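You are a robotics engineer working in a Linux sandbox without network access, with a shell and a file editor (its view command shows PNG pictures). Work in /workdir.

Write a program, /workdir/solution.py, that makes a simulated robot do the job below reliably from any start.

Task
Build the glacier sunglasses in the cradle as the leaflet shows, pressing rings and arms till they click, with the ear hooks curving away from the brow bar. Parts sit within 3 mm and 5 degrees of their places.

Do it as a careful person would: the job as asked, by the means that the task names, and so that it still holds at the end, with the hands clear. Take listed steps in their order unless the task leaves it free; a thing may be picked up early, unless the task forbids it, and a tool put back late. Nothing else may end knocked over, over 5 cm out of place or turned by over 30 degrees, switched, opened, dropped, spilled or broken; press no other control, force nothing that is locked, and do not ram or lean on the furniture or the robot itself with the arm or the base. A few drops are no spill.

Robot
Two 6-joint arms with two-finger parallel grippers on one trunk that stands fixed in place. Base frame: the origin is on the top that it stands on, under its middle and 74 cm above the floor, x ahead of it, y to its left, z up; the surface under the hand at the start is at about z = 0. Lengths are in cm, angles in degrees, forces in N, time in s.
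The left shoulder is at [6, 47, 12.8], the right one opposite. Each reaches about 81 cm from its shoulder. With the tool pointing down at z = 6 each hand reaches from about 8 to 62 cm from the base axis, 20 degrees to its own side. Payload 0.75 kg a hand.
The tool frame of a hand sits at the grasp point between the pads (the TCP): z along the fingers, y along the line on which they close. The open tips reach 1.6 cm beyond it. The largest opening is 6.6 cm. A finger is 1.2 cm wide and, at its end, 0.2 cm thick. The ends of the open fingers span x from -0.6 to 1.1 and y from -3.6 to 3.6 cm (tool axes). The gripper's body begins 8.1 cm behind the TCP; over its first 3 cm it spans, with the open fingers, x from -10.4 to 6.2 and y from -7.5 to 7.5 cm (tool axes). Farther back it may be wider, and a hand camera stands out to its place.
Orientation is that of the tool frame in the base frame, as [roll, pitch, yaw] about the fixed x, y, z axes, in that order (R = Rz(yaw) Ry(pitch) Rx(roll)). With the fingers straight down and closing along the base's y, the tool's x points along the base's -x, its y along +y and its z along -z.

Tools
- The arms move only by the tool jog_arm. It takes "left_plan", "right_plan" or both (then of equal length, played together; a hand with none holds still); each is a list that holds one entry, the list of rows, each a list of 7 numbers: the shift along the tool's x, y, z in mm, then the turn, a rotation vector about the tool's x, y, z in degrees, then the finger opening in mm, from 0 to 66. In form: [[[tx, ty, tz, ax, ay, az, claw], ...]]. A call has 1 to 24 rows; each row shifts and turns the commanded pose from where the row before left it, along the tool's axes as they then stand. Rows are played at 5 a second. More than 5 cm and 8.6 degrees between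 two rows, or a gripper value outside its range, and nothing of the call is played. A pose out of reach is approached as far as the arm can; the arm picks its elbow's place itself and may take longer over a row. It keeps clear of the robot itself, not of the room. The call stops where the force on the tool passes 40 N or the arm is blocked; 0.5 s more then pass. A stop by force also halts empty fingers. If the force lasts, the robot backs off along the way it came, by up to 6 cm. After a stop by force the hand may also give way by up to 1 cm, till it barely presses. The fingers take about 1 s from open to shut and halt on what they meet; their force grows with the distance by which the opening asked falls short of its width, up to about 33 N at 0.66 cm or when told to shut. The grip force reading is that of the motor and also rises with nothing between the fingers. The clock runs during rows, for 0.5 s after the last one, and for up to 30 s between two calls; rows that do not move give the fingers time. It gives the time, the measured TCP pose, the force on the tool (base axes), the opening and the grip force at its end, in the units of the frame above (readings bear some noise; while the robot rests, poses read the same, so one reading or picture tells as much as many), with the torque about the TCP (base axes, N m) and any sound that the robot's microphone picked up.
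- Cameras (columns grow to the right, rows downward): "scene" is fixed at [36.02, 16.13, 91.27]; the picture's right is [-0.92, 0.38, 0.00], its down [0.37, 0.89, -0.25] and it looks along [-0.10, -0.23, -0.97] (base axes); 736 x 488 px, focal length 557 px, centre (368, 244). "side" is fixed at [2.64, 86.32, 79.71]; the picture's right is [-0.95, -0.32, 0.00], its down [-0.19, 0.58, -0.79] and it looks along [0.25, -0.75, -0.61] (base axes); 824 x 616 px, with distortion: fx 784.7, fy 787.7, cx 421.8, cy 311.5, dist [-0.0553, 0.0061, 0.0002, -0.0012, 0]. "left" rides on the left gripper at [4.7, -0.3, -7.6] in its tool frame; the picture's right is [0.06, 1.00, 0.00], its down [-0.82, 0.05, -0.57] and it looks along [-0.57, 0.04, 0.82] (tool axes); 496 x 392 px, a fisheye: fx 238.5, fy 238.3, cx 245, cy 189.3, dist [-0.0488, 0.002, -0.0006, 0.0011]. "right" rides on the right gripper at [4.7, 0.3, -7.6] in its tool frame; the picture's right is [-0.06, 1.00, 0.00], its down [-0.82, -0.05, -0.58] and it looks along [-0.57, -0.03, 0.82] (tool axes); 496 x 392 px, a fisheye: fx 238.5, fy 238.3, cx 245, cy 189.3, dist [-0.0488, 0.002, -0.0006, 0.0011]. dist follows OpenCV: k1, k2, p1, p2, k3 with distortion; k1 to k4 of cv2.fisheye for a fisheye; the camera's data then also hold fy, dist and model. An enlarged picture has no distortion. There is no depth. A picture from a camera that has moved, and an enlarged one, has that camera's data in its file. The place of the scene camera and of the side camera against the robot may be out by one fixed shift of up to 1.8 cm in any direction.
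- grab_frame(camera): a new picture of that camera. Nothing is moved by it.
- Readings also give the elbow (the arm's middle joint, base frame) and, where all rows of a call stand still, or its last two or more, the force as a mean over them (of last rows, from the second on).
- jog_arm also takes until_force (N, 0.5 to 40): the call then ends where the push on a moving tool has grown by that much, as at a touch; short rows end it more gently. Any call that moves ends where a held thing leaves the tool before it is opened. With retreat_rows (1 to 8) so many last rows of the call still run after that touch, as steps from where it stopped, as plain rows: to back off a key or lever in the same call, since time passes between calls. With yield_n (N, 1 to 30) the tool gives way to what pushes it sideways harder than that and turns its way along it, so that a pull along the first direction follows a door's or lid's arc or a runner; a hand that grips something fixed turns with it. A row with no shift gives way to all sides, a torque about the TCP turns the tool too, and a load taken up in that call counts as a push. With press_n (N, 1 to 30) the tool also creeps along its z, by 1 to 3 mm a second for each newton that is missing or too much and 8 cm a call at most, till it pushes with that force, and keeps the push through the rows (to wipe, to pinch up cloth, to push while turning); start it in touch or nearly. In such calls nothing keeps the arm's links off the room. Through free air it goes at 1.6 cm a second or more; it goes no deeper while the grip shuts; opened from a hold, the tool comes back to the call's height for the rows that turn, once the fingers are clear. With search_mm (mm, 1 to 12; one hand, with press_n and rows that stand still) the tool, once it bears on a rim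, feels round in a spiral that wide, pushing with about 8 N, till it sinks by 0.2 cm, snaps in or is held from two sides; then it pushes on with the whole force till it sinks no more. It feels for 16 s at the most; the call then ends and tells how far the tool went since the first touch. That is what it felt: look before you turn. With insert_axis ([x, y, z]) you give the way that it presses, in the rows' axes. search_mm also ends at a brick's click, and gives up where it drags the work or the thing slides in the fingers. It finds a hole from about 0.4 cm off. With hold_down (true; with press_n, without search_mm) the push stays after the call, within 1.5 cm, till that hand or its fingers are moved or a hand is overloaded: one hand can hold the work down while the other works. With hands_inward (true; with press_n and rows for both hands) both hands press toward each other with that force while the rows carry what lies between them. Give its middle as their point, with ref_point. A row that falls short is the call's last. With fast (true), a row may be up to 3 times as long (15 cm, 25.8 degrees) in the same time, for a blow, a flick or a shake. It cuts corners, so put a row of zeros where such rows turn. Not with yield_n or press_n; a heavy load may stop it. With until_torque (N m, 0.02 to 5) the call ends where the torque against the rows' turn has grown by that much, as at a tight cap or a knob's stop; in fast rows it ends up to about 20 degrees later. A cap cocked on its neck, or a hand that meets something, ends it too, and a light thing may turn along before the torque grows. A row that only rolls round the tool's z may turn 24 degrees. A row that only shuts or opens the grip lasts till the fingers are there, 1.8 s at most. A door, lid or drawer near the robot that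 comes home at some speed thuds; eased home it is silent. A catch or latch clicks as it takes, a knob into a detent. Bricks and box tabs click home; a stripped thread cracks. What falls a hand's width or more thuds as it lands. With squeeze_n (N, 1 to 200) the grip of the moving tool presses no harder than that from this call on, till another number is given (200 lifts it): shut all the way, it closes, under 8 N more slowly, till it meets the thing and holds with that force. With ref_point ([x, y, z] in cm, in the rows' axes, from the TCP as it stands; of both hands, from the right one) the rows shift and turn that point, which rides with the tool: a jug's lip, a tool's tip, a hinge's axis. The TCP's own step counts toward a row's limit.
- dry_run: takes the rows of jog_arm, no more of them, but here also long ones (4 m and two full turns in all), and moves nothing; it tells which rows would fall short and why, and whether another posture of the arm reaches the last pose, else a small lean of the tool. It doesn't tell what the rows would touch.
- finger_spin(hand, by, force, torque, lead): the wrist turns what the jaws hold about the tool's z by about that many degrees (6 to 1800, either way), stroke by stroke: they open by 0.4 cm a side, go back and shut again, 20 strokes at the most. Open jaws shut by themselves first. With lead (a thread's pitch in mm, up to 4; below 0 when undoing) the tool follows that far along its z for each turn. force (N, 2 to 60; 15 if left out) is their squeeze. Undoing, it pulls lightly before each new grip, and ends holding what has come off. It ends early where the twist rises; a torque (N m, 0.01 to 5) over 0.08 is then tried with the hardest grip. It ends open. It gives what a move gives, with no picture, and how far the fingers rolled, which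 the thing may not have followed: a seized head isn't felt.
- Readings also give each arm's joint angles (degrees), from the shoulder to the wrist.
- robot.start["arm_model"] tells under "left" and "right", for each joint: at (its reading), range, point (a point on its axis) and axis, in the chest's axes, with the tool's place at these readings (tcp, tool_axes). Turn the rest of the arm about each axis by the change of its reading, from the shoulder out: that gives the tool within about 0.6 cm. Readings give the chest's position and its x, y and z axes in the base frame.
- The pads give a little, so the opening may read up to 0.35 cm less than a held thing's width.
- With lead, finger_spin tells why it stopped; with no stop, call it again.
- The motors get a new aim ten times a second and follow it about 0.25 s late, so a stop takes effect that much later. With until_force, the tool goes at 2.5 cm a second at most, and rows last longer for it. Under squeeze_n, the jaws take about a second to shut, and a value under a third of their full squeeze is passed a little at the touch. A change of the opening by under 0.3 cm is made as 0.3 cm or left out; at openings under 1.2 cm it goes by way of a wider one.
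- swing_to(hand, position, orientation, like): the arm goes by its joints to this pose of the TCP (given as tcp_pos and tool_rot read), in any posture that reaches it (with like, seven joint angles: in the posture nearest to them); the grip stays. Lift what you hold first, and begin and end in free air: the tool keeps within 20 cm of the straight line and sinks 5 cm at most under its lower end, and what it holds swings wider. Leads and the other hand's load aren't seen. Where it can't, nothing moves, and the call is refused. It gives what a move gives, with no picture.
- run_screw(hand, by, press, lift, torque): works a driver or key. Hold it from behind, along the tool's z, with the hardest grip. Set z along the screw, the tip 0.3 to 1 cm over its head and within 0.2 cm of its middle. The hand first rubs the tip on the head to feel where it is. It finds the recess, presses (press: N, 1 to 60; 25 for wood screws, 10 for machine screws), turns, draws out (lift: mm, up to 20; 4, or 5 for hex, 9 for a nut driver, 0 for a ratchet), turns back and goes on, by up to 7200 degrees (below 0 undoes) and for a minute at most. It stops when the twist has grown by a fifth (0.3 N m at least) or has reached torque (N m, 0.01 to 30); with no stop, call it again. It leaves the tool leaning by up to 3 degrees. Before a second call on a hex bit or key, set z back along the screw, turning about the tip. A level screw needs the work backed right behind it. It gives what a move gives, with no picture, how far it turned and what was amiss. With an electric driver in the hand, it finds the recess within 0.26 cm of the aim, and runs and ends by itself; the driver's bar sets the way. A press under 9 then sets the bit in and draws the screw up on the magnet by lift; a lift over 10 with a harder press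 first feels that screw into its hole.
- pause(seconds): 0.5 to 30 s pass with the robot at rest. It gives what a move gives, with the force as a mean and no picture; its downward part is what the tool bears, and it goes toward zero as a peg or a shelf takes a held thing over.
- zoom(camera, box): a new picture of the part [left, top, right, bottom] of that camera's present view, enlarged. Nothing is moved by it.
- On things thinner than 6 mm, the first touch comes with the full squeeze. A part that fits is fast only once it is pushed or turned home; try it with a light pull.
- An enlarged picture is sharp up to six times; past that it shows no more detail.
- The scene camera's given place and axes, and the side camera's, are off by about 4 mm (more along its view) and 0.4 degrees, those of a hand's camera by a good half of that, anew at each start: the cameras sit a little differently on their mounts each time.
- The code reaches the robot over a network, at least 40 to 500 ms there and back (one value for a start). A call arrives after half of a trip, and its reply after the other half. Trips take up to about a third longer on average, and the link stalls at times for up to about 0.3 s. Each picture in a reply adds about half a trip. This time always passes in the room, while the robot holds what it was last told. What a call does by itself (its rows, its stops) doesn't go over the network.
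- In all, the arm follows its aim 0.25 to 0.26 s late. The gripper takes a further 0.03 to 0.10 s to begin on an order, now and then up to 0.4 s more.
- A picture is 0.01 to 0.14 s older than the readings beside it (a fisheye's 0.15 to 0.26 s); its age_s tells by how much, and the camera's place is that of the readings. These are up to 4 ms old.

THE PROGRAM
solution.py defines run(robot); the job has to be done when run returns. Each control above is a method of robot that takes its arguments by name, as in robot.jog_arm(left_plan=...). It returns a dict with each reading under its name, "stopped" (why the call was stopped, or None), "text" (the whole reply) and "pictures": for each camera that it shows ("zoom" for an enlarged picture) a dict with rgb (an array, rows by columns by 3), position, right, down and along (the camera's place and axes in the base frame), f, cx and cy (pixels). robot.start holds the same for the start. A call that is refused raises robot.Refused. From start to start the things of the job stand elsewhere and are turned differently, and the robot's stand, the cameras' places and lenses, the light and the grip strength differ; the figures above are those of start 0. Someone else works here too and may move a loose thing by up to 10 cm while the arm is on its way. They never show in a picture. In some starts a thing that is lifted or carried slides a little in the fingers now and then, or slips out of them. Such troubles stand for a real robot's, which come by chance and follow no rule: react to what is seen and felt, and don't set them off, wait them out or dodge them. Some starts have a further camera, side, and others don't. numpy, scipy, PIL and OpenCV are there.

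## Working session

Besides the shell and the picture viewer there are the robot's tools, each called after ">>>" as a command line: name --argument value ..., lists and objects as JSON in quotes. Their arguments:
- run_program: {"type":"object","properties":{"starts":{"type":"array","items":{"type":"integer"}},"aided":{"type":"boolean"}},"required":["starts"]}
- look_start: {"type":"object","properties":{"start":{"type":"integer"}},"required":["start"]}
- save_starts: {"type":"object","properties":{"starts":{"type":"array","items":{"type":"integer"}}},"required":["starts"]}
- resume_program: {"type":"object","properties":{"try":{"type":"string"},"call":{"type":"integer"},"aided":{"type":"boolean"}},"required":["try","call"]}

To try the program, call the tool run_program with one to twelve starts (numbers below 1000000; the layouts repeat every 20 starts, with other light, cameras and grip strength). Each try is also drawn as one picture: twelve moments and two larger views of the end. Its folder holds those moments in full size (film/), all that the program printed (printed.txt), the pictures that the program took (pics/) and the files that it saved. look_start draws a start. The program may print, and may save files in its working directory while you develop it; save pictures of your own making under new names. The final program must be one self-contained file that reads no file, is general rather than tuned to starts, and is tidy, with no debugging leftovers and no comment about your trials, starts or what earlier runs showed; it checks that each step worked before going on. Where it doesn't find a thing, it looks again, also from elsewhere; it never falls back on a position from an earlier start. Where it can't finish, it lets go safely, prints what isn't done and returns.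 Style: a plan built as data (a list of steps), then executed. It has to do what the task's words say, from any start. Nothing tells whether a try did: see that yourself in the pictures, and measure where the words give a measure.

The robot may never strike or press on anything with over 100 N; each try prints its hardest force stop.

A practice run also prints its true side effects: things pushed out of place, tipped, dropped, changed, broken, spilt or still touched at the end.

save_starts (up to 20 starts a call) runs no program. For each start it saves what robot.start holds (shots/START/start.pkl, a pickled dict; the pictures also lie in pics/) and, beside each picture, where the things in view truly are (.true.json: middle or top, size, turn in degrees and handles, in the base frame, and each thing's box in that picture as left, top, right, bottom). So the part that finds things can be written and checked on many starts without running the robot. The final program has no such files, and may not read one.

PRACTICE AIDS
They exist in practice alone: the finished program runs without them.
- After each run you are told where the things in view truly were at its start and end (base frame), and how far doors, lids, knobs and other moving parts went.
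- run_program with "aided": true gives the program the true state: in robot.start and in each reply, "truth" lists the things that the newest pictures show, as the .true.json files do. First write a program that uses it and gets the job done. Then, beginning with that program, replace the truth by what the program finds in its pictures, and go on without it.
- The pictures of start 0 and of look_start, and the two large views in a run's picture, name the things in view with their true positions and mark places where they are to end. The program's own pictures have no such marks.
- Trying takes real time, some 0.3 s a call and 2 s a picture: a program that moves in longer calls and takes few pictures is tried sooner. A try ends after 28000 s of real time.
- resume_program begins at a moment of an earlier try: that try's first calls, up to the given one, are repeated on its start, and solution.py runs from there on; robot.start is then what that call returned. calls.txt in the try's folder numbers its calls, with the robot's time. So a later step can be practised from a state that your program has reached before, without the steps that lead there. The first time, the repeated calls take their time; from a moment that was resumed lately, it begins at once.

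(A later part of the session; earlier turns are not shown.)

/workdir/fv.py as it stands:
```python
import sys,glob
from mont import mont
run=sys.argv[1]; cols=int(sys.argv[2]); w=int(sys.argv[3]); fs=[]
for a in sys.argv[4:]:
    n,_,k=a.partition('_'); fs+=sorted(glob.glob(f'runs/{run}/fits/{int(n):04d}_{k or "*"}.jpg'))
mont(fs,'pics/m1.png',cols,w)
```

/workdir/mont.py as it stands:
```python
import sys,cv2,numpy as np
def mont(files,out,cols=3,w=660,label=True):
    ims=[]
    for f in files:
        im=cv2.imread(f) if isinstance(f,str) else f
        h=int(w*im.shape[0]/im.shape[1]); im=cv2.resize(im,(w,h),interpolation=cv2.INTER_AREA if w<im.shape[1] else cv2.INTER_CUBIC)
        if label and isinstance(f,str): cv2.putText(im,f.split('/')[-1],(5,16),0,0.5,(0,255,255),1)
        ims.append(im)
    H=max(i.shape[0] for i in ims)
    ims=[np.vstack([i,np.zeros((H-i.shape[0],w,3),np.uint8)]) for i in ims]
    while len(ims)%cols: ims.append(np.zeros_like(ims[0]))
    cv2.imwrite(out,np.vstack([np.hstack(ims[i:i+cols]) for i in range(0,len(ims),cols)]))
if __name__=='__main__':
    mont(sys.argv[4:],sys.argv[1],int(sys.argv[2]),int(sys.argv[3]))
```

View /workdir/runs/024_start100/film.png

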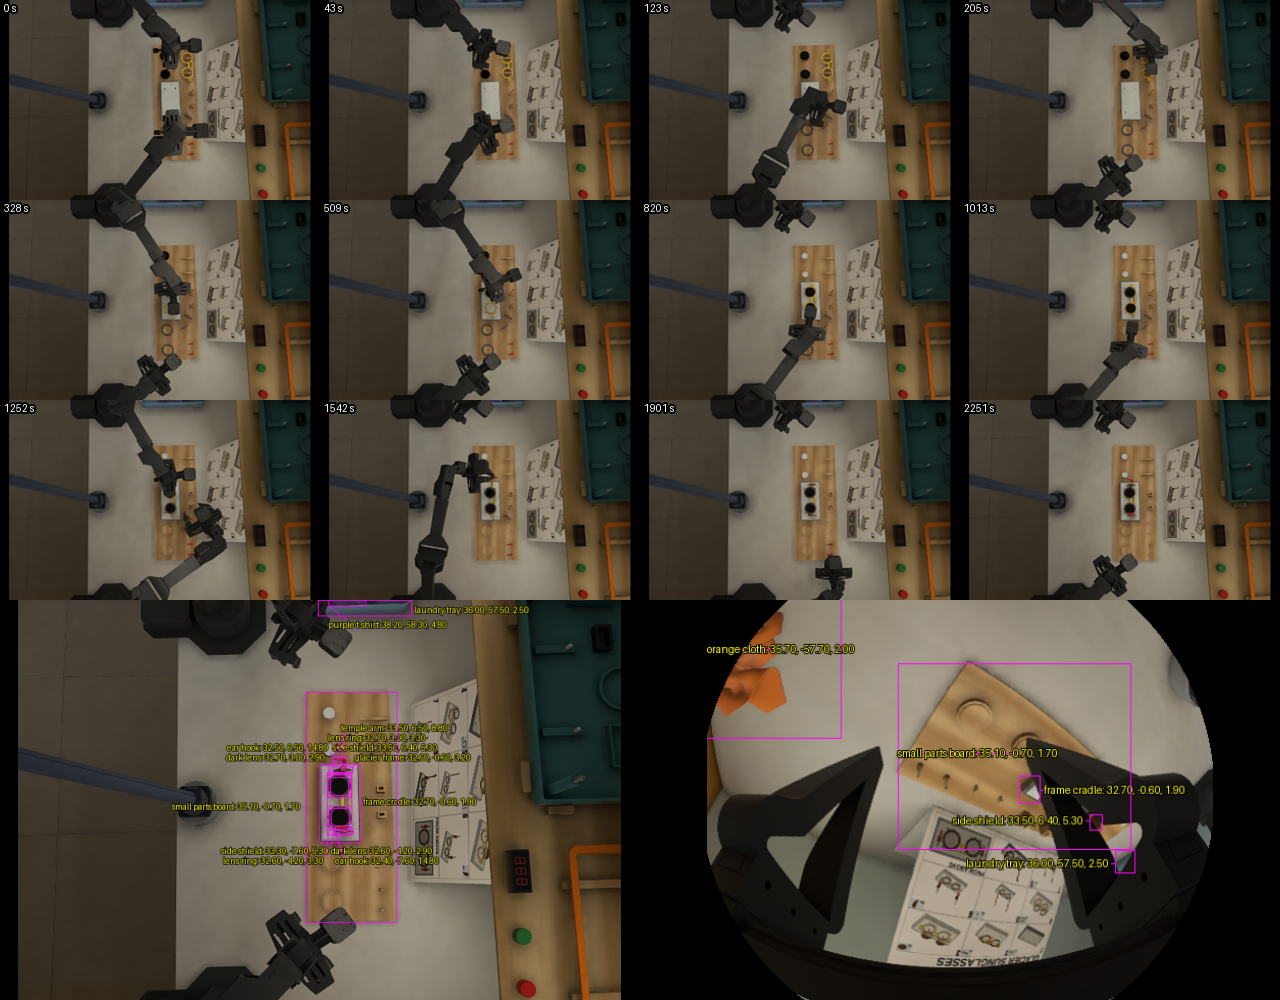

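```bash
cd /workdir && python fv.py 024_start107 3 480 616_1 627_2 627_3 634_3 701_1 709_1; sed -n 141,218p runs/024_start107/dev.txt | grep -v advance | cut -c1-200 | head -70
```

```text
#### right lens @374 t=684
 =first_leg@374 lens 0.2 left w4.4/11 goal
  look@380 t=691 0.7s l[-0.03 -0.00 -0.01 | -0.0 0.0 -0.1] bo40/42 cr225/229 le71/78 ri28/34 ar15/15 ho11/11 ho12/12 fr171/206 sh13/13 le20/24
 =behold@380 lens [0.04 0.00 0.04 | -0.6 -1.0 -2.6] 
  look@389 t=706 1.6s l[0.02 0.01 0.01 | -0.0 -0.0 0.1] r[0.07 0.02 -0.06 | -0.1 -0.2 -0.0] bo145/150 cr377/429 le97/113 ri55/60 ar20/23 ho13/13 ho12/12 fr317/402 sh16/16 le36/45 ar11/14
 =behold@389 lens [0.03 0.01 0.07 | -0.5 -1.6 -2.7] 
    refit lens [0.00 0.00 -0.00 | -0.1 0.1 -2.7] 98 0.87 1.2s 
  look@397 t=723 1.5s l[0.00 -0.01 0.00 | -0.1 -0.0 0.0] r[-0.01 0.00 0.03 | 0.0 0.1 0.0] bo138/143 cr373/424 le100/145 ri37/41 ar18/20 ho12/13 ho11/11 fr287/375 sh15/16 le28/36 ar11/14
 =behold@397 lens [0.02 0.00 0.08 | -0.0 -1.4 0.1] 
 =line_up@397 2 [-0.02 0.02 0.85 | 0.3 -0.1 0.1]
 =ease [-0.17 -3.54 3.70 | 0.4 -0.2 -0.8] F3 w4.38 c0
let_go@397 left F3 w4.38 c0
  look@411 t=738 1.1s l[0.01 -0.01 -0.01 | 0.0 0.1 -0.1] r[-0.01 -0.00 0.01 | -0.0 0.0 -0.0] bo144/147 cr455/519 le102/123 ri56/64 ri15/15 ar22/24 ho10/10 fr346/439 sh16/16 le42/50 ar12/14
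 =behold@411 lens [-0.05 -3.54 0.40 | 3.6 2.8 0.0] 
    refit lens [0.00 0.00 -0.00 | 0.0 0.2 -0.1] 99 0.80 1.0s 
 =gauge@411 lens [-0.05 -3.53 0.40 | 3.6 3.0 -0.1] 
DONE right lens [-0.05 -3.53 0.20 | 0.0 0.0 -0.1] 
#### left ring @411 t=738
 =first_leg@411 ring 0.4 right w5.3/12 goal
 =first_leg@411 ring 0.4 right w5.3/12 goal
 =first_leg@411 ring 0.4 right w5.3/12 goal
grip@413 ring [-2.04 -13.57 1.60 | -0.5 -0.0 0.2]
  look@418 t=753 0.5s r[0.16 0.08 0.01 | 0.4 -0.1 0.1] bo78/83 cr106/149 ri149/177 ri13/17 ar12/16 ar19/19 ho14/15 fr42/54
 =behold@418 ring [-2.05 -13.59 1.61 | -0.4 0.2 0.1] 
  look@424 t=764 0.6s r[0.01 -0.02 -0.01 | 0.1 -0.1 0.0] bo73/78 cr116/154 ri153/190 ri11/11 ar12/14 ar14/18 fr40/54
 =behold@424 ring [-2.05 -13.58 1.63 | -0.8 0.2 0.0] 
 =grip@432 [-0.10 0.07 -0.02 | -0.1 -0.3 -0.3] F6 w5.22 c0
  look@439 t=796 0.6s r[-0.06 -0.08 0.01 | 0.1 0.0 -0.2] bo67/73 cr120/138 le2/11 ri149/157 ar13/16 fr64/84
 =behold@439 ring [0.09 -0.00 0.03 | 0.6 -2.9 0.8] 
  look@444 t=802 0.7s r[0.01 0.05 0.02 | 0.1 -0.0 0.2] bo106/109 cr171/175 le10/11 ri126/147 ar10/11 ar8/10 fr155/179 le43/65
 =behold@444 ring [0.11 -0.01 0.03 | 0.8 -2.6 0.9] 
  look@453 t=815 1.6s l[0.21 0.17 -0.08 | 0.3 0.1 0.1] r[-0.00 0.00 0.02 | 0.1 -0.1 0.1] bo189/192 cr366/426 le16/28 ri189/247 ar22/23 ar12/14 fr297/355 sh14/16 le71/86
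 =behold@453 ring [0.12 -0.01 0.02 | 0.4 -2.1 0.9] 
    refit ring [0.00 0.00 0.00 | 0.0 0.0 1.3] 202 0.79 3.7s 
  look@465 t=851 4.3s l[-0.02 -0.01 -0.01 | 0.0 0.0 -0.0] r[0.01 -0.03 0.01 | 0.1 0.0 -0.0] bo181/184 cr339/401 le16/30 ri244/327 ar18/20 fr254/334 sh13/15 le66/82
 =behold@465 ring [0.12 -0.01 0.02 | 0.4 -2.3 -0.7] 
  look@477 t=887 4.4s l[-0.01 0.01 -0.01 | -0.0 -0.1 -0.0] r[-0.01 0.03 -0.03 | 0.0 -0.0 0.1] bo181/184 cr339/401 le12/25 ri207/313 ar16/17 fr257/330 sh13/15 le73/92
 =behold@477 ring [0.14 -0.01 0.01 | 0.1 -2.3 -0.9] 
  look@486 t=911 4.6s l[0.01 0.02 -0.01 | -0.0 -0.0 -0.0] r[-0.01 -0.02 0.01 | 0.0 0.0 -0.0] bo178/181 cr332/394 le13/28 ri226/312 ar18/19 fr260/327 sh12/15 le45/60
 =behold@486 ring [0.15 -0.01 0.01 | 0.4 -3.4 -1.2] 
 =line_up@486 2 [0.02 0.04 0.52 | 0.9 -0.6 0.2]
 =ease [-0.20 3.57 3.33 | 1.3 -0.8 1.7] F4 w5.12 c0
PRINT 489 left ring: the ring does not go straight down
#### left ring @495 t=927
 =first_leg@495 ring 0.3 right w5.2/9 goal
  look@502 t=935 0.7s r[0.03 0.02 -0.02 | 0.0 0.0 0.0] bo106/110 cr181/184 le13/22 ri137/157 ar8/10 fr157/175 le43/57
 =behold@502 ring [0.14 -0.01 0.02 | 0.6 -3.8 -1.4] 
  look@512 t=952 4.0s l[0.14 0.03 -0.05 | 0.1 0.0 0.0] r[-0.01 -0.01 0.00 | -0.0 -0.0 -0.0] bo189/195 cr372/435 le13/36 ri210/272 ar21/21 ar11/13 fr293/359 sh16/19 le72/90
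 =behold@512 ring [0.15 -0.01 0.02 | 0.3 -3.3 -1.5] 
    refit ring [-0.00 0.00 -0.00 | -0.0 0.0 0.2] 208 0.78 3.7s 
  look@524 t=992 4.5s l[0.01 0.01 0.00 | -0.1 0.1 -0.0] r[-0.03 -0.04 0.03 | 0.0 0.0 0.0] bo174/178 cr325/387 le9/29 ri229/311 ar17/19 fr265/332 sh13/15 le56/69
 =behold@524 ring [0.15 -0.01 0.00 | 0.4 -3.4 -1.8] 
  look@536 t=1027 4.0s l[-0.01 0.01 -0.00 | 0.0 -0.0 0.0] r[-0.02 0.01 0.01 | -0.0 -0.0 0.0] bo178/182 cr339/408 le12/34 ri184/285 ar15/16 fr244/313 sh14/15 le16/18
 =behold@536 ring [0.16 -0.00 0.01 | 0.4 -3.3 -1.7] 
 =line_up@536 2 [-0.02 -0.02 0.27 | 0.0 0.1 -0.2]
 =ease [-0.28 3.40 3.32 | -0.3 -0.0 1.4] F3 w5.12 c0
let_go@536 right F3 w5.12 c0
  look@550 t=1044 4.0s l[-0.00 0.01 0.01 | 0.0 -0.0 -0.0] r[-0.04 0.05 -0.04 | 0.1 0.0 -0.1] bo195/199 cr481/544 le23/48 ri144/244 ar18/21 ar10/12 fr248/313 sh17/17
 =behold@550 ring [-0.03 3.57 0.51 | 0.3 0.2 -0.2] 
    refit ring [0.00 0.00 0.00 | 0.0 0.0 -0.1] 144 0.60 2.8s 
 =gauge@550 ring [-0.03 3.57 0.51 | 0.3 0.3 -0.3] 
  look@557 t=1064 0.8s r[0.04 -0.03 -0.03 | 0.3 0.1 0.1] bo79/80 cr239/246 le17/28 ri107/164 fr153/185
 =behold@557 ring [-0.03 3.58 0.51 | 1.0 0.1 -0.4] 
 =press@572 True F2 w4.50 c1 peak 19
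  look@582 t=1102 0.8s r[0.04 0.04 -0.01 | 0.1 -0.0 0.1] bo77/79 cr241/249 le17/29 ri105/162 ar7/10 ar5/10 fr140/166
 =behold@582 ring [-0.01 3.60 0.40 | 0.9 -0.1 -0.5] 
DONE left ring [-0.01 3.60 0.40 | 0.9 -0.1 -0.5] 
```

View /workdir/pics/m1.png

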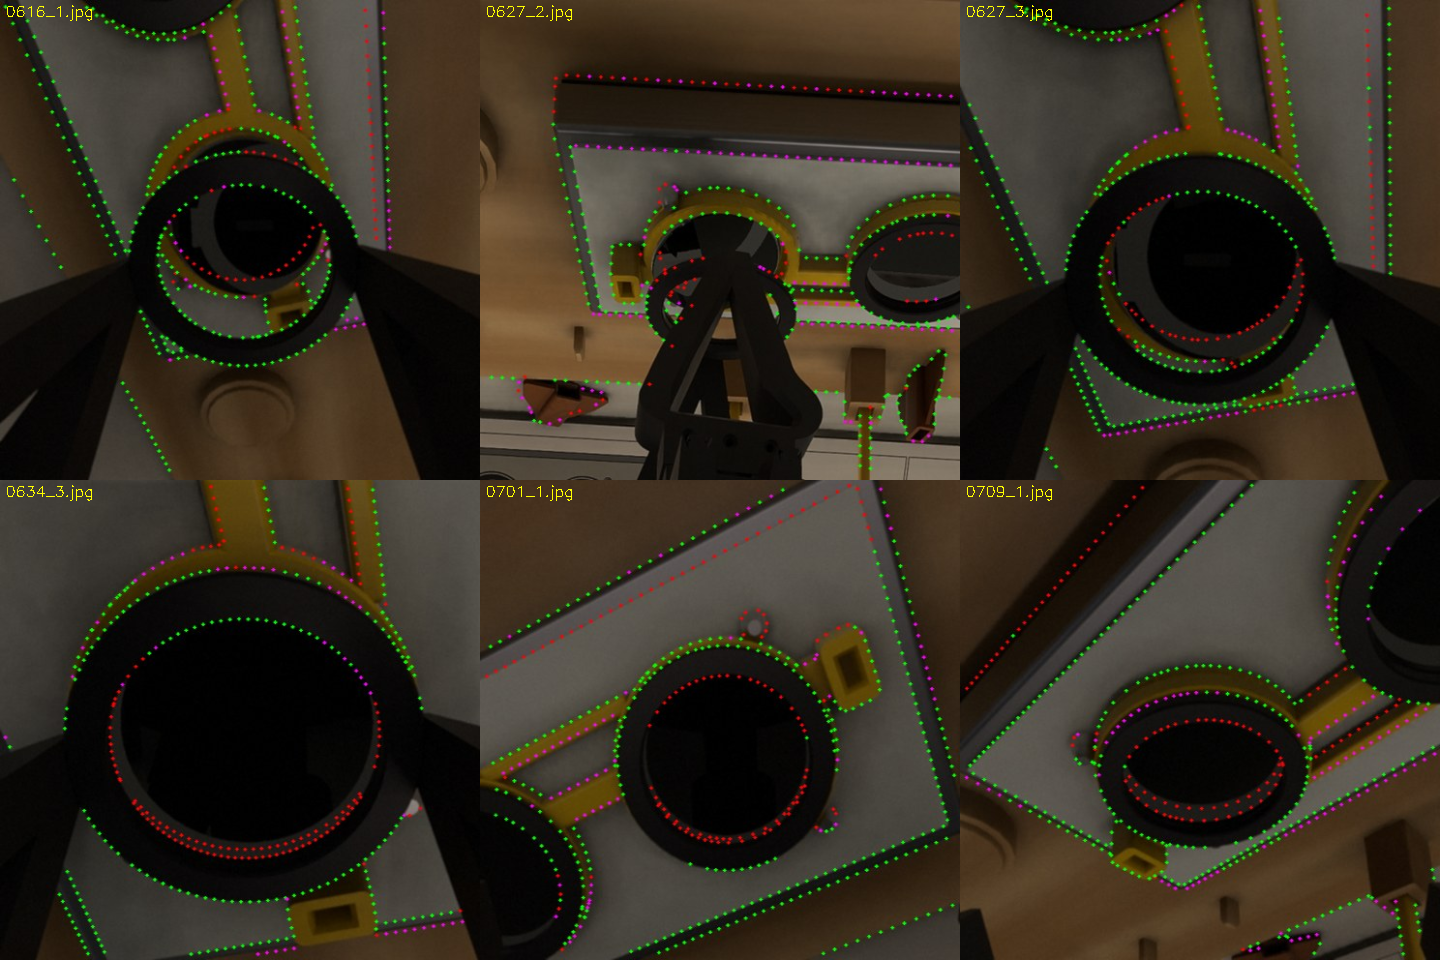

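```bash
cd /workdir && cat src/c_*.py
```

```text
# ---------------------------------------------------------------------------
# Seeing: fit the outlines of the shapes to the edges in the pictures
# ---------------------------------------------------------------------------

DARK = 12.0    # added to colours before their logarithm is taken
# How far (cm) a seen edge may lie off a shape's edge; reflections blur those of the cradle's block and mat.
EDGE_ERROR = np.array([0.15 if material in ('chrome', 'mat') else 0.012 for material in MATERIALS])


@dataclass(eq=False)
class Body:
    """A shape at a pose, given in the frame of its parent, with the covariance of that pose."""
    name: str
    shape: Shape = None
    local: np.ndarray = field(default_factory=pose)
    parent: 'Body' = None
    matched: bool = True
    doubt: np.ndarray = field(default_factory=lambda: 1e-8 * np.eye(6))
    pivot: np.ndarray = field(default_factory=pose)    # the frame, in its own, in which it shifts and turns
    freedom: object = 1.0                              # how freely, along and about each axis
    fast: bool = False                                 # it has clicked into its parent
    missed: int = 0                                    # looks on end that should have shown it, and did not

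    @property
    def T(self):
        return self.local if self.parent is None else self.parent.T @ self.local

    @property
    def middle(self):
        return apply(self.T, self.shape.middle)

    def put(self, T, parent=None, pivot=None, freedom=1.0):
        self.parent, self.freedom, self.missed = parent, freedom, 0
        self.local = T if parent is None else inv(parent.T) @ T
        self.pivot = pose(self.shape.middle) if pivot is None else pivot

    def lineage(self):
        return [self] + ([] if self.parent is None else self.parent.lineage())

    def loosen(self, shift, degrees, afresh=False):
        """Allow for unseen motion."""
        A = adjoint(self.pivot) * np.repeat([shift, np.radians(degrees)], 3) * self.freedom
        self.doubt = A @ A.T + (0 if afresh else self.doubt)


class Shot:
    """A picture, taken by a camera that is a Body (x right, y down, z ahead)."""

    def __init__(self, picture, camera):
        self.camera = camera
        self.screens = []    # bodies that stood in its view, but have moved on since
        self.rgb = picture['rgb'].astype(np.float32)
        self.size = np.array(self.rgb.shape[1::-1])
        self.f = np.array([picture['f'], picture.get('fy', picture['f'])])
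        self.centre = np.array([picture['cx'], picture['cy']]) - 0.5
        self.fisheye = picture['dist'] if picture.get('model') == 'fisheye' else None

    def bend(self, a):
        return a * np.polyval([*self.fisheye[::-1], 1], a * a)

    def project(self, P):
        """Pixels of points that are given in the camera's frame."""
        if self.fisheye is None:
            return self.centre + self.f * P[..., :2] / np.maximum(P[..., 2:], 1e-3)
        r = np.maximum(np.linalg.norm(P[..., :2], axis=-1, keepdims=True), 1e-9)
        return self.centre + self.f * P[..., :2] / r * self.bend(np.minimum(np.arctan2(r, P[..., 2:]), 1.5))

    def rays(self, uv):
        """Unit rays of pixels, in the camera's frame."""
        xy = (uv - self.centre) / self.f
        if self.fisheye is None:
            return unit(np.concatenate([xy, np.ones_like(xy[..., :1])], axis=-1))
        table = np.linspace(0, 1.5, 300)
        a = np.interp(np.linalg.norm(xy, axis=-1, keepdims=True), self.bend(table), table)
        return np.concatenate([unit(xy) * np.sin(a), np.cos(a)], axis=-1)

    def pixels(self, P):
        return self.project(apply(inv(self.camera.T), P))

    def shows(self, uv, margin=3):
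        inside = ((uv > margin) & (uv < self.size - 1 - margin)).all(-1)
        if self.fisheye is not None:
            inside &= np.linalg.norm(uv - self.centre, axis=-1) < self.size[0] / 2 - 5 - margin
        return inside

    def colours(self, uv):
        uv = uv.astype(np.float32)
        return cv2.remap(self.rgb, uv[..., 0], uv[..., 1], cv2.INTER_LINEAR, borderMode=cv2.BORDER_REPLICATE)

    def cast(self, bodies, uv):
        """What the pixels should show: distance, number of the body, and material."""
        rays, C = self.rays(uv), self.camera.T
        depth, number = np.full(len(uv), np.inf), np.full(len(uv), -1)
        material = np.full(len(uv), MATERIALS.index('room'))
        for k, body in enumerate(bodies):
            V = inv(body.T) @ C
            d, piece = body.shape.cast(V[:3, 3], rays @ V[:3, :3].T)
            nearer = d < depth
            depth[nearer], number[nearer] = d[nearer], k
            material[nearer] = body.shape.material[piece[nearer]]
        return depth, number, material


def edge_weights():
    """For each pair of materials, weights on log colour that make their step about 1."""
    logs = np.log(np.array([COLOURS[m] for m in MATERIALS]) + DARK)
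    shade = np.array([SHADE.get(m, 0.3) for m in MATERIALS])
    weights = np.zeros((len(logs), len(logs), 3))
    for a, b in itertools.permutations(range(len(logs)), 2):
        step = logs[a] - logs[b]
        w = np.linalg.solve(0.012 * np.eye(3) + shade[a] ** 2 + shade[b] ** 2, step)
        if w @ step > 2.0:
            weights[a, b] = w / (w @ step)
    return weights


EDGE_WEIGHTS = edge_weights()


def outline_samples(shot, body, bodies, spacing):
    """Points on the visible outline of a body, with the colour step expected across each."""
    shape, V = body.shape, inv(shot.camera.T) @ body.T
    edges = shape.outline(inv(V)[:3, 3])
    A, B = (apply(V, shape.corners[edges[:, i]]) for i in (0, 1))
    sweep = np.arccos(np.clip((unit(A) * unit(B)).sum(1), -1, 1))
    wanted = np.minimum(sweep * shot.f[0] / spacing, 400)
    count = np.diff(np.floor(np.cumsum(np.r_[0.5, wanted]))).astype(int)
    e = np.repeat(np.arange(len(edges)), count)
    s = (np.arange(len(e)) - np.repeat(np.cumsum(count) - count, count) + 0.5) / count[e]
    P = A[e] + s[:, None] * (B - A)[e]
    uv = shot.project(P)
    keep = shot.shows(uv, 5) & (P[:, 2] > 0.5)
    e, P, uv = e[keep], P[keep], uv[keep]
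    along = unit(shot.project(P + 0.01 * unit(B - A)[e]) - uv)
    normal = np.c_[along[:, 1], -along[:, 0]]
    inward = shot.project(P + 0.01 * unit(apply(V, shape.centre[edges[e, 2]]) - P)) - uv
    normal *= np.where((normal * inward).sum(1) > 0, -1, 1)[:, None]
    probes = uv + np.array([-2.0, -0.1, 0.1, 2.5])[:, None, None] * normal
    depth, number, material = (a.reshape(4, -1) for a in shot.cast(bodies + shot.screens, probes.reshape(-1, 2)))
    weights = EDGE_WEIGHTS[material[1], material[2]]
    keep = ((number[1] == bodies.index(body)) & (depth[1] > np.linalg.norm(P, axis=1) - 0.6)
            & (material[1] == shape.material[edges[e, 2]]) & (material[0] == material[1])
            & (material[2] == material[3]) & weights.any(1))
    return dict(P=apply(inv(V), P[keep]), normal=normal[keep], weights=weights[keep],
                error=EDGE_ERROR[material[1, keep]])


def find_edges(shot, uv, normal, weights, reach):
    """Offset (px) along each normal of the best matching edge within reach; nan where none is."""
    n = int(np.ceil(reach.max())) + 4
    t = np.arange(-n, n + 1)
    along = np.c_[-normal[:, 1], normal[:, 0]]
    line = uv[:, None] + t[:, None] * normal[:, None]
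    colour = sum(shot.colours(line + k * along[:, None]) for k in (-2, -1, 0, 1, 2)) / 5
    level = np.einsum('ntc,nc->nt', np.log(colour + DARK), weights)
    step = (level[:, :-4] + level[:, 1:-3] - level[:, 3:-1] - level[:, 4:]) / 2
    t = t[2:-2]
    peak = np.zeros(step.shape, bool)
    peak[:, 1:-1] = (step[:, 1:-1] >= step[:, :-2]) & (step[:, 1:-1] > step[:, 2:]) & (step[:, 1:-1] > 0.2)
    peak &= (np.abs(t) <= reach[:, None] + 0.5) & shot.shows(line[:, 2:-2])
    score = np.where(peak, np.minimum(step, 0.8) * np.exp(-0.7 * (t / reach[:, None]) ** 2), 0)
    best = np.clip(score.argmax(1), 2, len(t) - 3)
    window = colour[np.arange(len(uv))[:, None], best[:, None] + np.arange(-2, 7).clip(-1, 5)[1:-1]]
    rise = np.diff(window, axis=1)
    rise = np.maximum(np.einsum('ntc,nc->nt', rise, window[:, -2] - window[:, 1]), 0) ** 2
    offset = t[best] + (rise @ (np.arange(6) - 2.5)) / np.maximum(rise.sum(1), 1e-9)
    return np.where(score.max(1) > 0, offset, np.nan)


def residual_rows(shot, body, samples, free):
    """Pixels of the samples, and how their offsets change with the free poses and with place."""
    P = apply(body.T, samples['P'])
    uv = shot.pixels(P)
    slope = np.einsum('knj,nj->nk', shot.pixels(P + 1e-3 * np.eye(3)[:, None]) - uv, samples['normal']) * 1e3
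    J = np.zeros((len(P), 6 * len(free)))
    moved, seeing = body.lineage(), shot.camera.lineage()
    for k, other in enumerate(free):
        sign = (other in moved) - (other in seeing)
        if sign:
            T = other.T
            J[:, 6 * k:6 * k + 6] = sign * np.c_[slope @ T[:3, :3], np.cross(P - T[:3, 3], slope) @ T[:3, :3]]
    return uv, J, slope


@dataclass
class Fit:
    """The outcome of a fit: for each body, how many samples were looked for and were found."""
    shots: list
    sought: Counter = field(default_factory=Counter)
    found: Counter = field(default_factory=Counter)

    def share(self, body):
        return self.found[body] / max(self.sought[body], 1)

    def sees(self, body, share=0.5, least=15):
        return self.found[body] >= least and self.share(body) >= share

    @property
    def hits(self):
        return sum(self.found.values())

    @property
    def overall(self):
        return self.hits / max(sum(self.sought.values()), 1)


def fit(shots, bodies, free, rounds=7, spacing=9):
    """Move the free bodies, within their doubts, till the outlines lie on the pictures' edges."""
    before = [body.local for body in free]
    doubt = block_diag(*[body.doubt for body in free])
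    prior, d = np.linalg.inv(doubt), np.zeros(len(doubt))
    for stage in range(rounds):
        if stage in (0, 2, rounds - 2):
            groups = [(shot, body, outline_samples(shot, body, bodies, spacing)) for shot in shots for body in bodies
                      if body.matched and set(free) & {*body.lineage(), *shot.camera.lineage()}]
            groups = [group for group in groups if len(group[2]['P'])]
        targets = []
        for shot, body, samples in groups:
            uv, J, slope = residual_rows(shot, body, samples, free)
            floor = np.hypot(0.45, samples['error'] * np.linalg.norm(slope, axis=1))
            reach = np.clip(2.5 * np.sqrt(((J @ doubt) * J).sum(1)), 2 + 2 * floor, 70)
            offset = find_edges(shot, uv, samples['normal'], samples['weights'], reach)
            targets.append(((uv * samples['normal']).sum(1) + offset, floor, reach))
        for narrow in (0.5, 0.2, 0.08):
            H, g, result = prior.copy(), -prior @ d, Fit(shots)
            for (shot, body, samples), (target, floor, reach) in zip(groups, targets):
                uv, J, _ = residual_rows(shot, body, samples, free)
                miss = np.nan_to_num(target - (uv * samples['normal']).sum(1), nan=1e3)
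                scale = np.maximum(floor, narrow * reach)
                w = (1 + (miss / scale / 2) ** 2) ** -2 / scale ** 2 / 4
                H += J.T @ (w[:, None] * J)
                g += J.T @ (w * miss)
                result.sought[body] += len(miss)
                result.found[body] += int((np.abs(miss) < 2.5 * floor).sum())
            d = d + np.linalg.solve(H, g)
            for body, T, step in zip(free, before, d.reshape(-1, 6)):
                body.local = T @ twist(step)
        after = np.linalg.inv(H)
        doubt = 0.25 * doubt + after
    for k, body in enumerate(free):
        body.doubt = after[6 * k:6 * k + 6, 6 * k:6 * k + 6]
    return result


def refit(shots, bodies, part, hints=(), guesses=()):
    """Fit one part afresh from where it is, from round about and from other poses (in its parent's frame).

    The best fit is kept; of fits that are about as good, one from a hint; if all are bad, none.
    """
    random, spread = np.random.default_rng(0), np.repeat([0.2, np.radians(5)], 3) * part.freedom
    nearby = [part.local @ part.pivot @ twist(random.normal(0, spread)) @ inv(part.pivot) for _ in range(6)]
    fits = [(8, part.local, part.doubt, Fit(shots))]
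    for starts, favour, plays in (([part.local, *hints], 1.08, (0.1, 0.05)), (nearby, 1, (0.12, 0.05)),
                                  (guesses, 1, (0.3, 0.15, 0.05))):
        for start in starts:
            part.local = start
            for play in plays:
                part.loosen(play, 25 * play, afresh=True)
                seen = fit(shots, bodies, [part])
            fits.append((favour * seen.hits * seen.overall, part.local, part.doubt, seen))
    _, part.local, part.doubt, seen = max(fits, key=lambda found: found[0])
    return seen
```

```bash
cd /workdir && for r in 024_start109 021_start49 015_start9; do echo $r; grep -n "#### .*shield\|first_leg.*shield\|first_leg.*NONE\|DONE.*shield\|grip@.*shield" runs/$r/dev.txt | cut -c1-150 | head -12; done; echo; n=$(grep -n "#### right ring" runs/024_start111/dev.txt | head -1 | cut -d: -f1); sed -n "$n,+60p" runs/024_start111/dev.txt | grep -v "advance\|look@" | cut -c1-170 | head -50
```

```text
024_start109
296:#### left shield @761 t=1350
297: =first_leg@761 shield 8.0 right w0.9/0 halt [-12.00 -6.00 0.00 | 0.0 0.0 0.0]
298: =first_leg@761 shield 5.1 right w0.9/0 halt [-12.00 -6.00 0.00 | 0.0 0.0 0.0]
299: =first_leg@761 shield 5.1 right w0.9/0 halt [-12.00 -6.00 0.00 | 0.0 0.0 0.0]
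300:grip@764 shield [8.51 -10.03 0.62 | -0.1 -0.1 -0.2]
327: =first_leg@818 shield 0.6 left w0.9/15 goal
328:grip@822 shield [-11.92 -6.00 0.31 | -0.2 -3.7 0.1]
372:DONE left shield [0.07 0.02 0.83 | 0.0 0.0 -0.5] 
373:#### right shield @942 t=1672
374: =first_leg@942 NONE
384:#### right shield @962 t=1703
385: =first_leg@962 NONE
021_start49
302:#### left shield @784 t=1395
303: =first_leg@784 shield 8.0 right w0.9/0 halt [-12.00 -6.00 0.00 | 0.0 0.0 180.0]
304: =first_leg@784 shield 5.1 right w0.9/0 halt [-12.00 -6.00 0.00 | 0.0 0.0 180.0]
305: =first_leg@784 shield 5.1 right w0.9/0 halt [-12.00 -6.00 0.00 | 0.0 0.0 180.0]
306:grip@787 shield [8.52 -10.04 0.60 | 0.5 0.2 179.6]
333: =first_leg@841 shield 0.6 left w0.9/28 goal
334:grip@845 shield [-12.10 -6.02 0.13 | 0.6 -0.1 179.7]
376:DONE left shield [-0.05 -0.01 0.83 | 0.0 -0.0 -179.4] TRUE 0.9 6.9 5.3 yaw 0 tilt 0 ERR -0.0 0.0 0.1
377:#### right shield @945 t=1657
378: =first_leg@945 shield 5.1 right w0.9/0 goal
379:grip@948 shield [8.23 -7.22 0.62 | 0.1 -1.1 -171.9]
423:DONE right shield [-0.02 -0.01 0.83 | -0.0 0.0 179.5] TRUE 0.8 -7.2 5.3 yaw 179 tilt 0 ERR -0.0 -0.1 0.1
015_start9
294:#### left shield @730 t=1221
295: =first_leg@730 NONE
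296: =first_leg@730 shield 5.1 right w0.9/0 halt [-12.00 -6.00 0.00 | 0.0 0.0 0.0]
297: =first_leg@730 shield 5.1 right w0.9/0 halt [-12.00 -6.00 0.00 | 0.0 0.0 0.0]
298:grip@733 shield [8.50 -10.06 0.61 | -0.1 -0.2 -0.2]
322: =first_leg@790 shield 0.6 left w0.9/28 goal
323:grip@794 shield [-12.01 -6.08 0.03 | -0.6 0.1 -0.1]
362:DONE left shield [0.00 -0.05 0.85 | -0.1 -1.1 0.4] TRUE 0.7 6.9 5.3 yaw 1 tilt 0 ERR -0.2 0.0 0.2
363:#### right shield @901 t=1499
364: =first_leg@901 shield 5.8 right w0.9/0 goal
365:grip@904 shield [8.19 -7.26 0.63 | -0.7 -0.3 8.2]
408:DONE right shield [-0.01 0.00 0.86 | -0.1 0.3 -0.9] TRUE 1.0 -7.1 5.3 yaw 181 tilt 0 ERR -0.1 -0.1 0.2

#### right ring @533 t=885
 =first_leg@533 ring 0.3 right w5.3/0 goal
grip@536 ring [-2.03 -22.53 1.61 | 0.0 0.4 -0.2]
 =behold@542 ring [-2.02 -22.54 1.64 | 0.5 -0.1 -0.1] 
 =behold@549 ring [-2.02 -22.53 1.65 | 0.4 -0.2 -0.1] 
 =grip@554 [-0.11 -0.05 0.13 | 0.1 -0.5 -0.3] F4 w5.22 c1
 =behold@560 ring [0.10 -0.00 -0.11 | -0.2 0.6 -0.0] 
 =behold@565 ring [0.11 -0.00 -0.12 | -0.2 0.3 -0.0] 
PRINT 567 right ring: the left hand was stopped: stopped in row 24 (left hand): the arm was blocked (forearm on the robot's body); the commanded pose is now the measured 
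#### right ring @568 t=948
 =first_leg@568 ring 0.3 right w5.2/0 goal
 =behold@575 ring [0.11 -0.00 -0.11 | -0.1 0.2 0.0] 
PRINT 577 right ring: the left hand was stopped: stopped in row 24 (left hand): the arm was blocked (forearm on the robot's body); the commanded pose is now the measured 
#### right ring @578 t=967
 =first_leg@578 ring 0.3 right w5.2/0 goal
 =behold@584 ring [0.11 -0.00 -0.11 | -0.1 0.1 -0.0] 
PRINT 586 right ring: the left hand was stopped: stopped in row 24 (left hand): the arm was blocked (forearm on the robot's body); the commanded pose is now the measured 
#### right ring @587 t=984
 =first_leg@587 ring 0.3 right w5.2/0 goal
 =behold@593 ring [0.11 -0.00 -0.11 | -0.1 0.1 -0.1] 
 =behold@604 ring [0.11 -0.00 -0.11 | -0.4 0.2 -0.3] 
    refit ring [0.00 0.00 0.00 | -0.0 -0.0 0.4] 204 0.84 3.6s 
 =behold@610 ring [0.11 -0.00 -0.11 | -0.3 0.2 -1.1] 
 =line_up@610 2 [0.00 -0.02 0.44 | -0.3 0.3 0.6]
 =ease [-0.02 -3.72 3.26 | -0.1 0.5 1.3] F4 w5.22 c1
let_go@611 right F4 w5.22 c1
 =behold@625 ring [-0.03 -3.59 0.49 | -0.6 -0.9 0.7] 
    refit ring [0.00 -0.00 0.00 | 0.0 -0.0 -0.3] 171 0.64 3.0s 
 =gauge@625 ring [-0.03 -3.59 0.49 | -0.6 -0.9 0.4] 
 =behold@632 ring [-0.03 -3.58 0.51 | -0.9 -0.6 0.3] 
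 =press@643 True F4 w4.49 c2 peak 20
 =behold@650 ring [0.01 -3.57 0.43 | -0.7 -0.5 -0.0] 
DONE right ring [0.01 -3.57 0.43 | -0.7 -0.5 -0.0] 
#### left arm @650 t=1090
 =first_leg@650 arm 0.2 left w0.4/15 goal
 =first_leg@650 arm 0.8 left w0.4/28 goal
 =first_leg@650 arm 0.2 left w0.4/15 goal
grip@652 arm [9.72 2.96 0.66 | -1.1 -0.1 1.2]
 =behold@657 arm [9.73 3.02 0.65 | -0.0 -0.3 0.5] 
 =behold@663 arm [9.74 3.00 0.66 | -0.2 -0.4 -1.6] 
```

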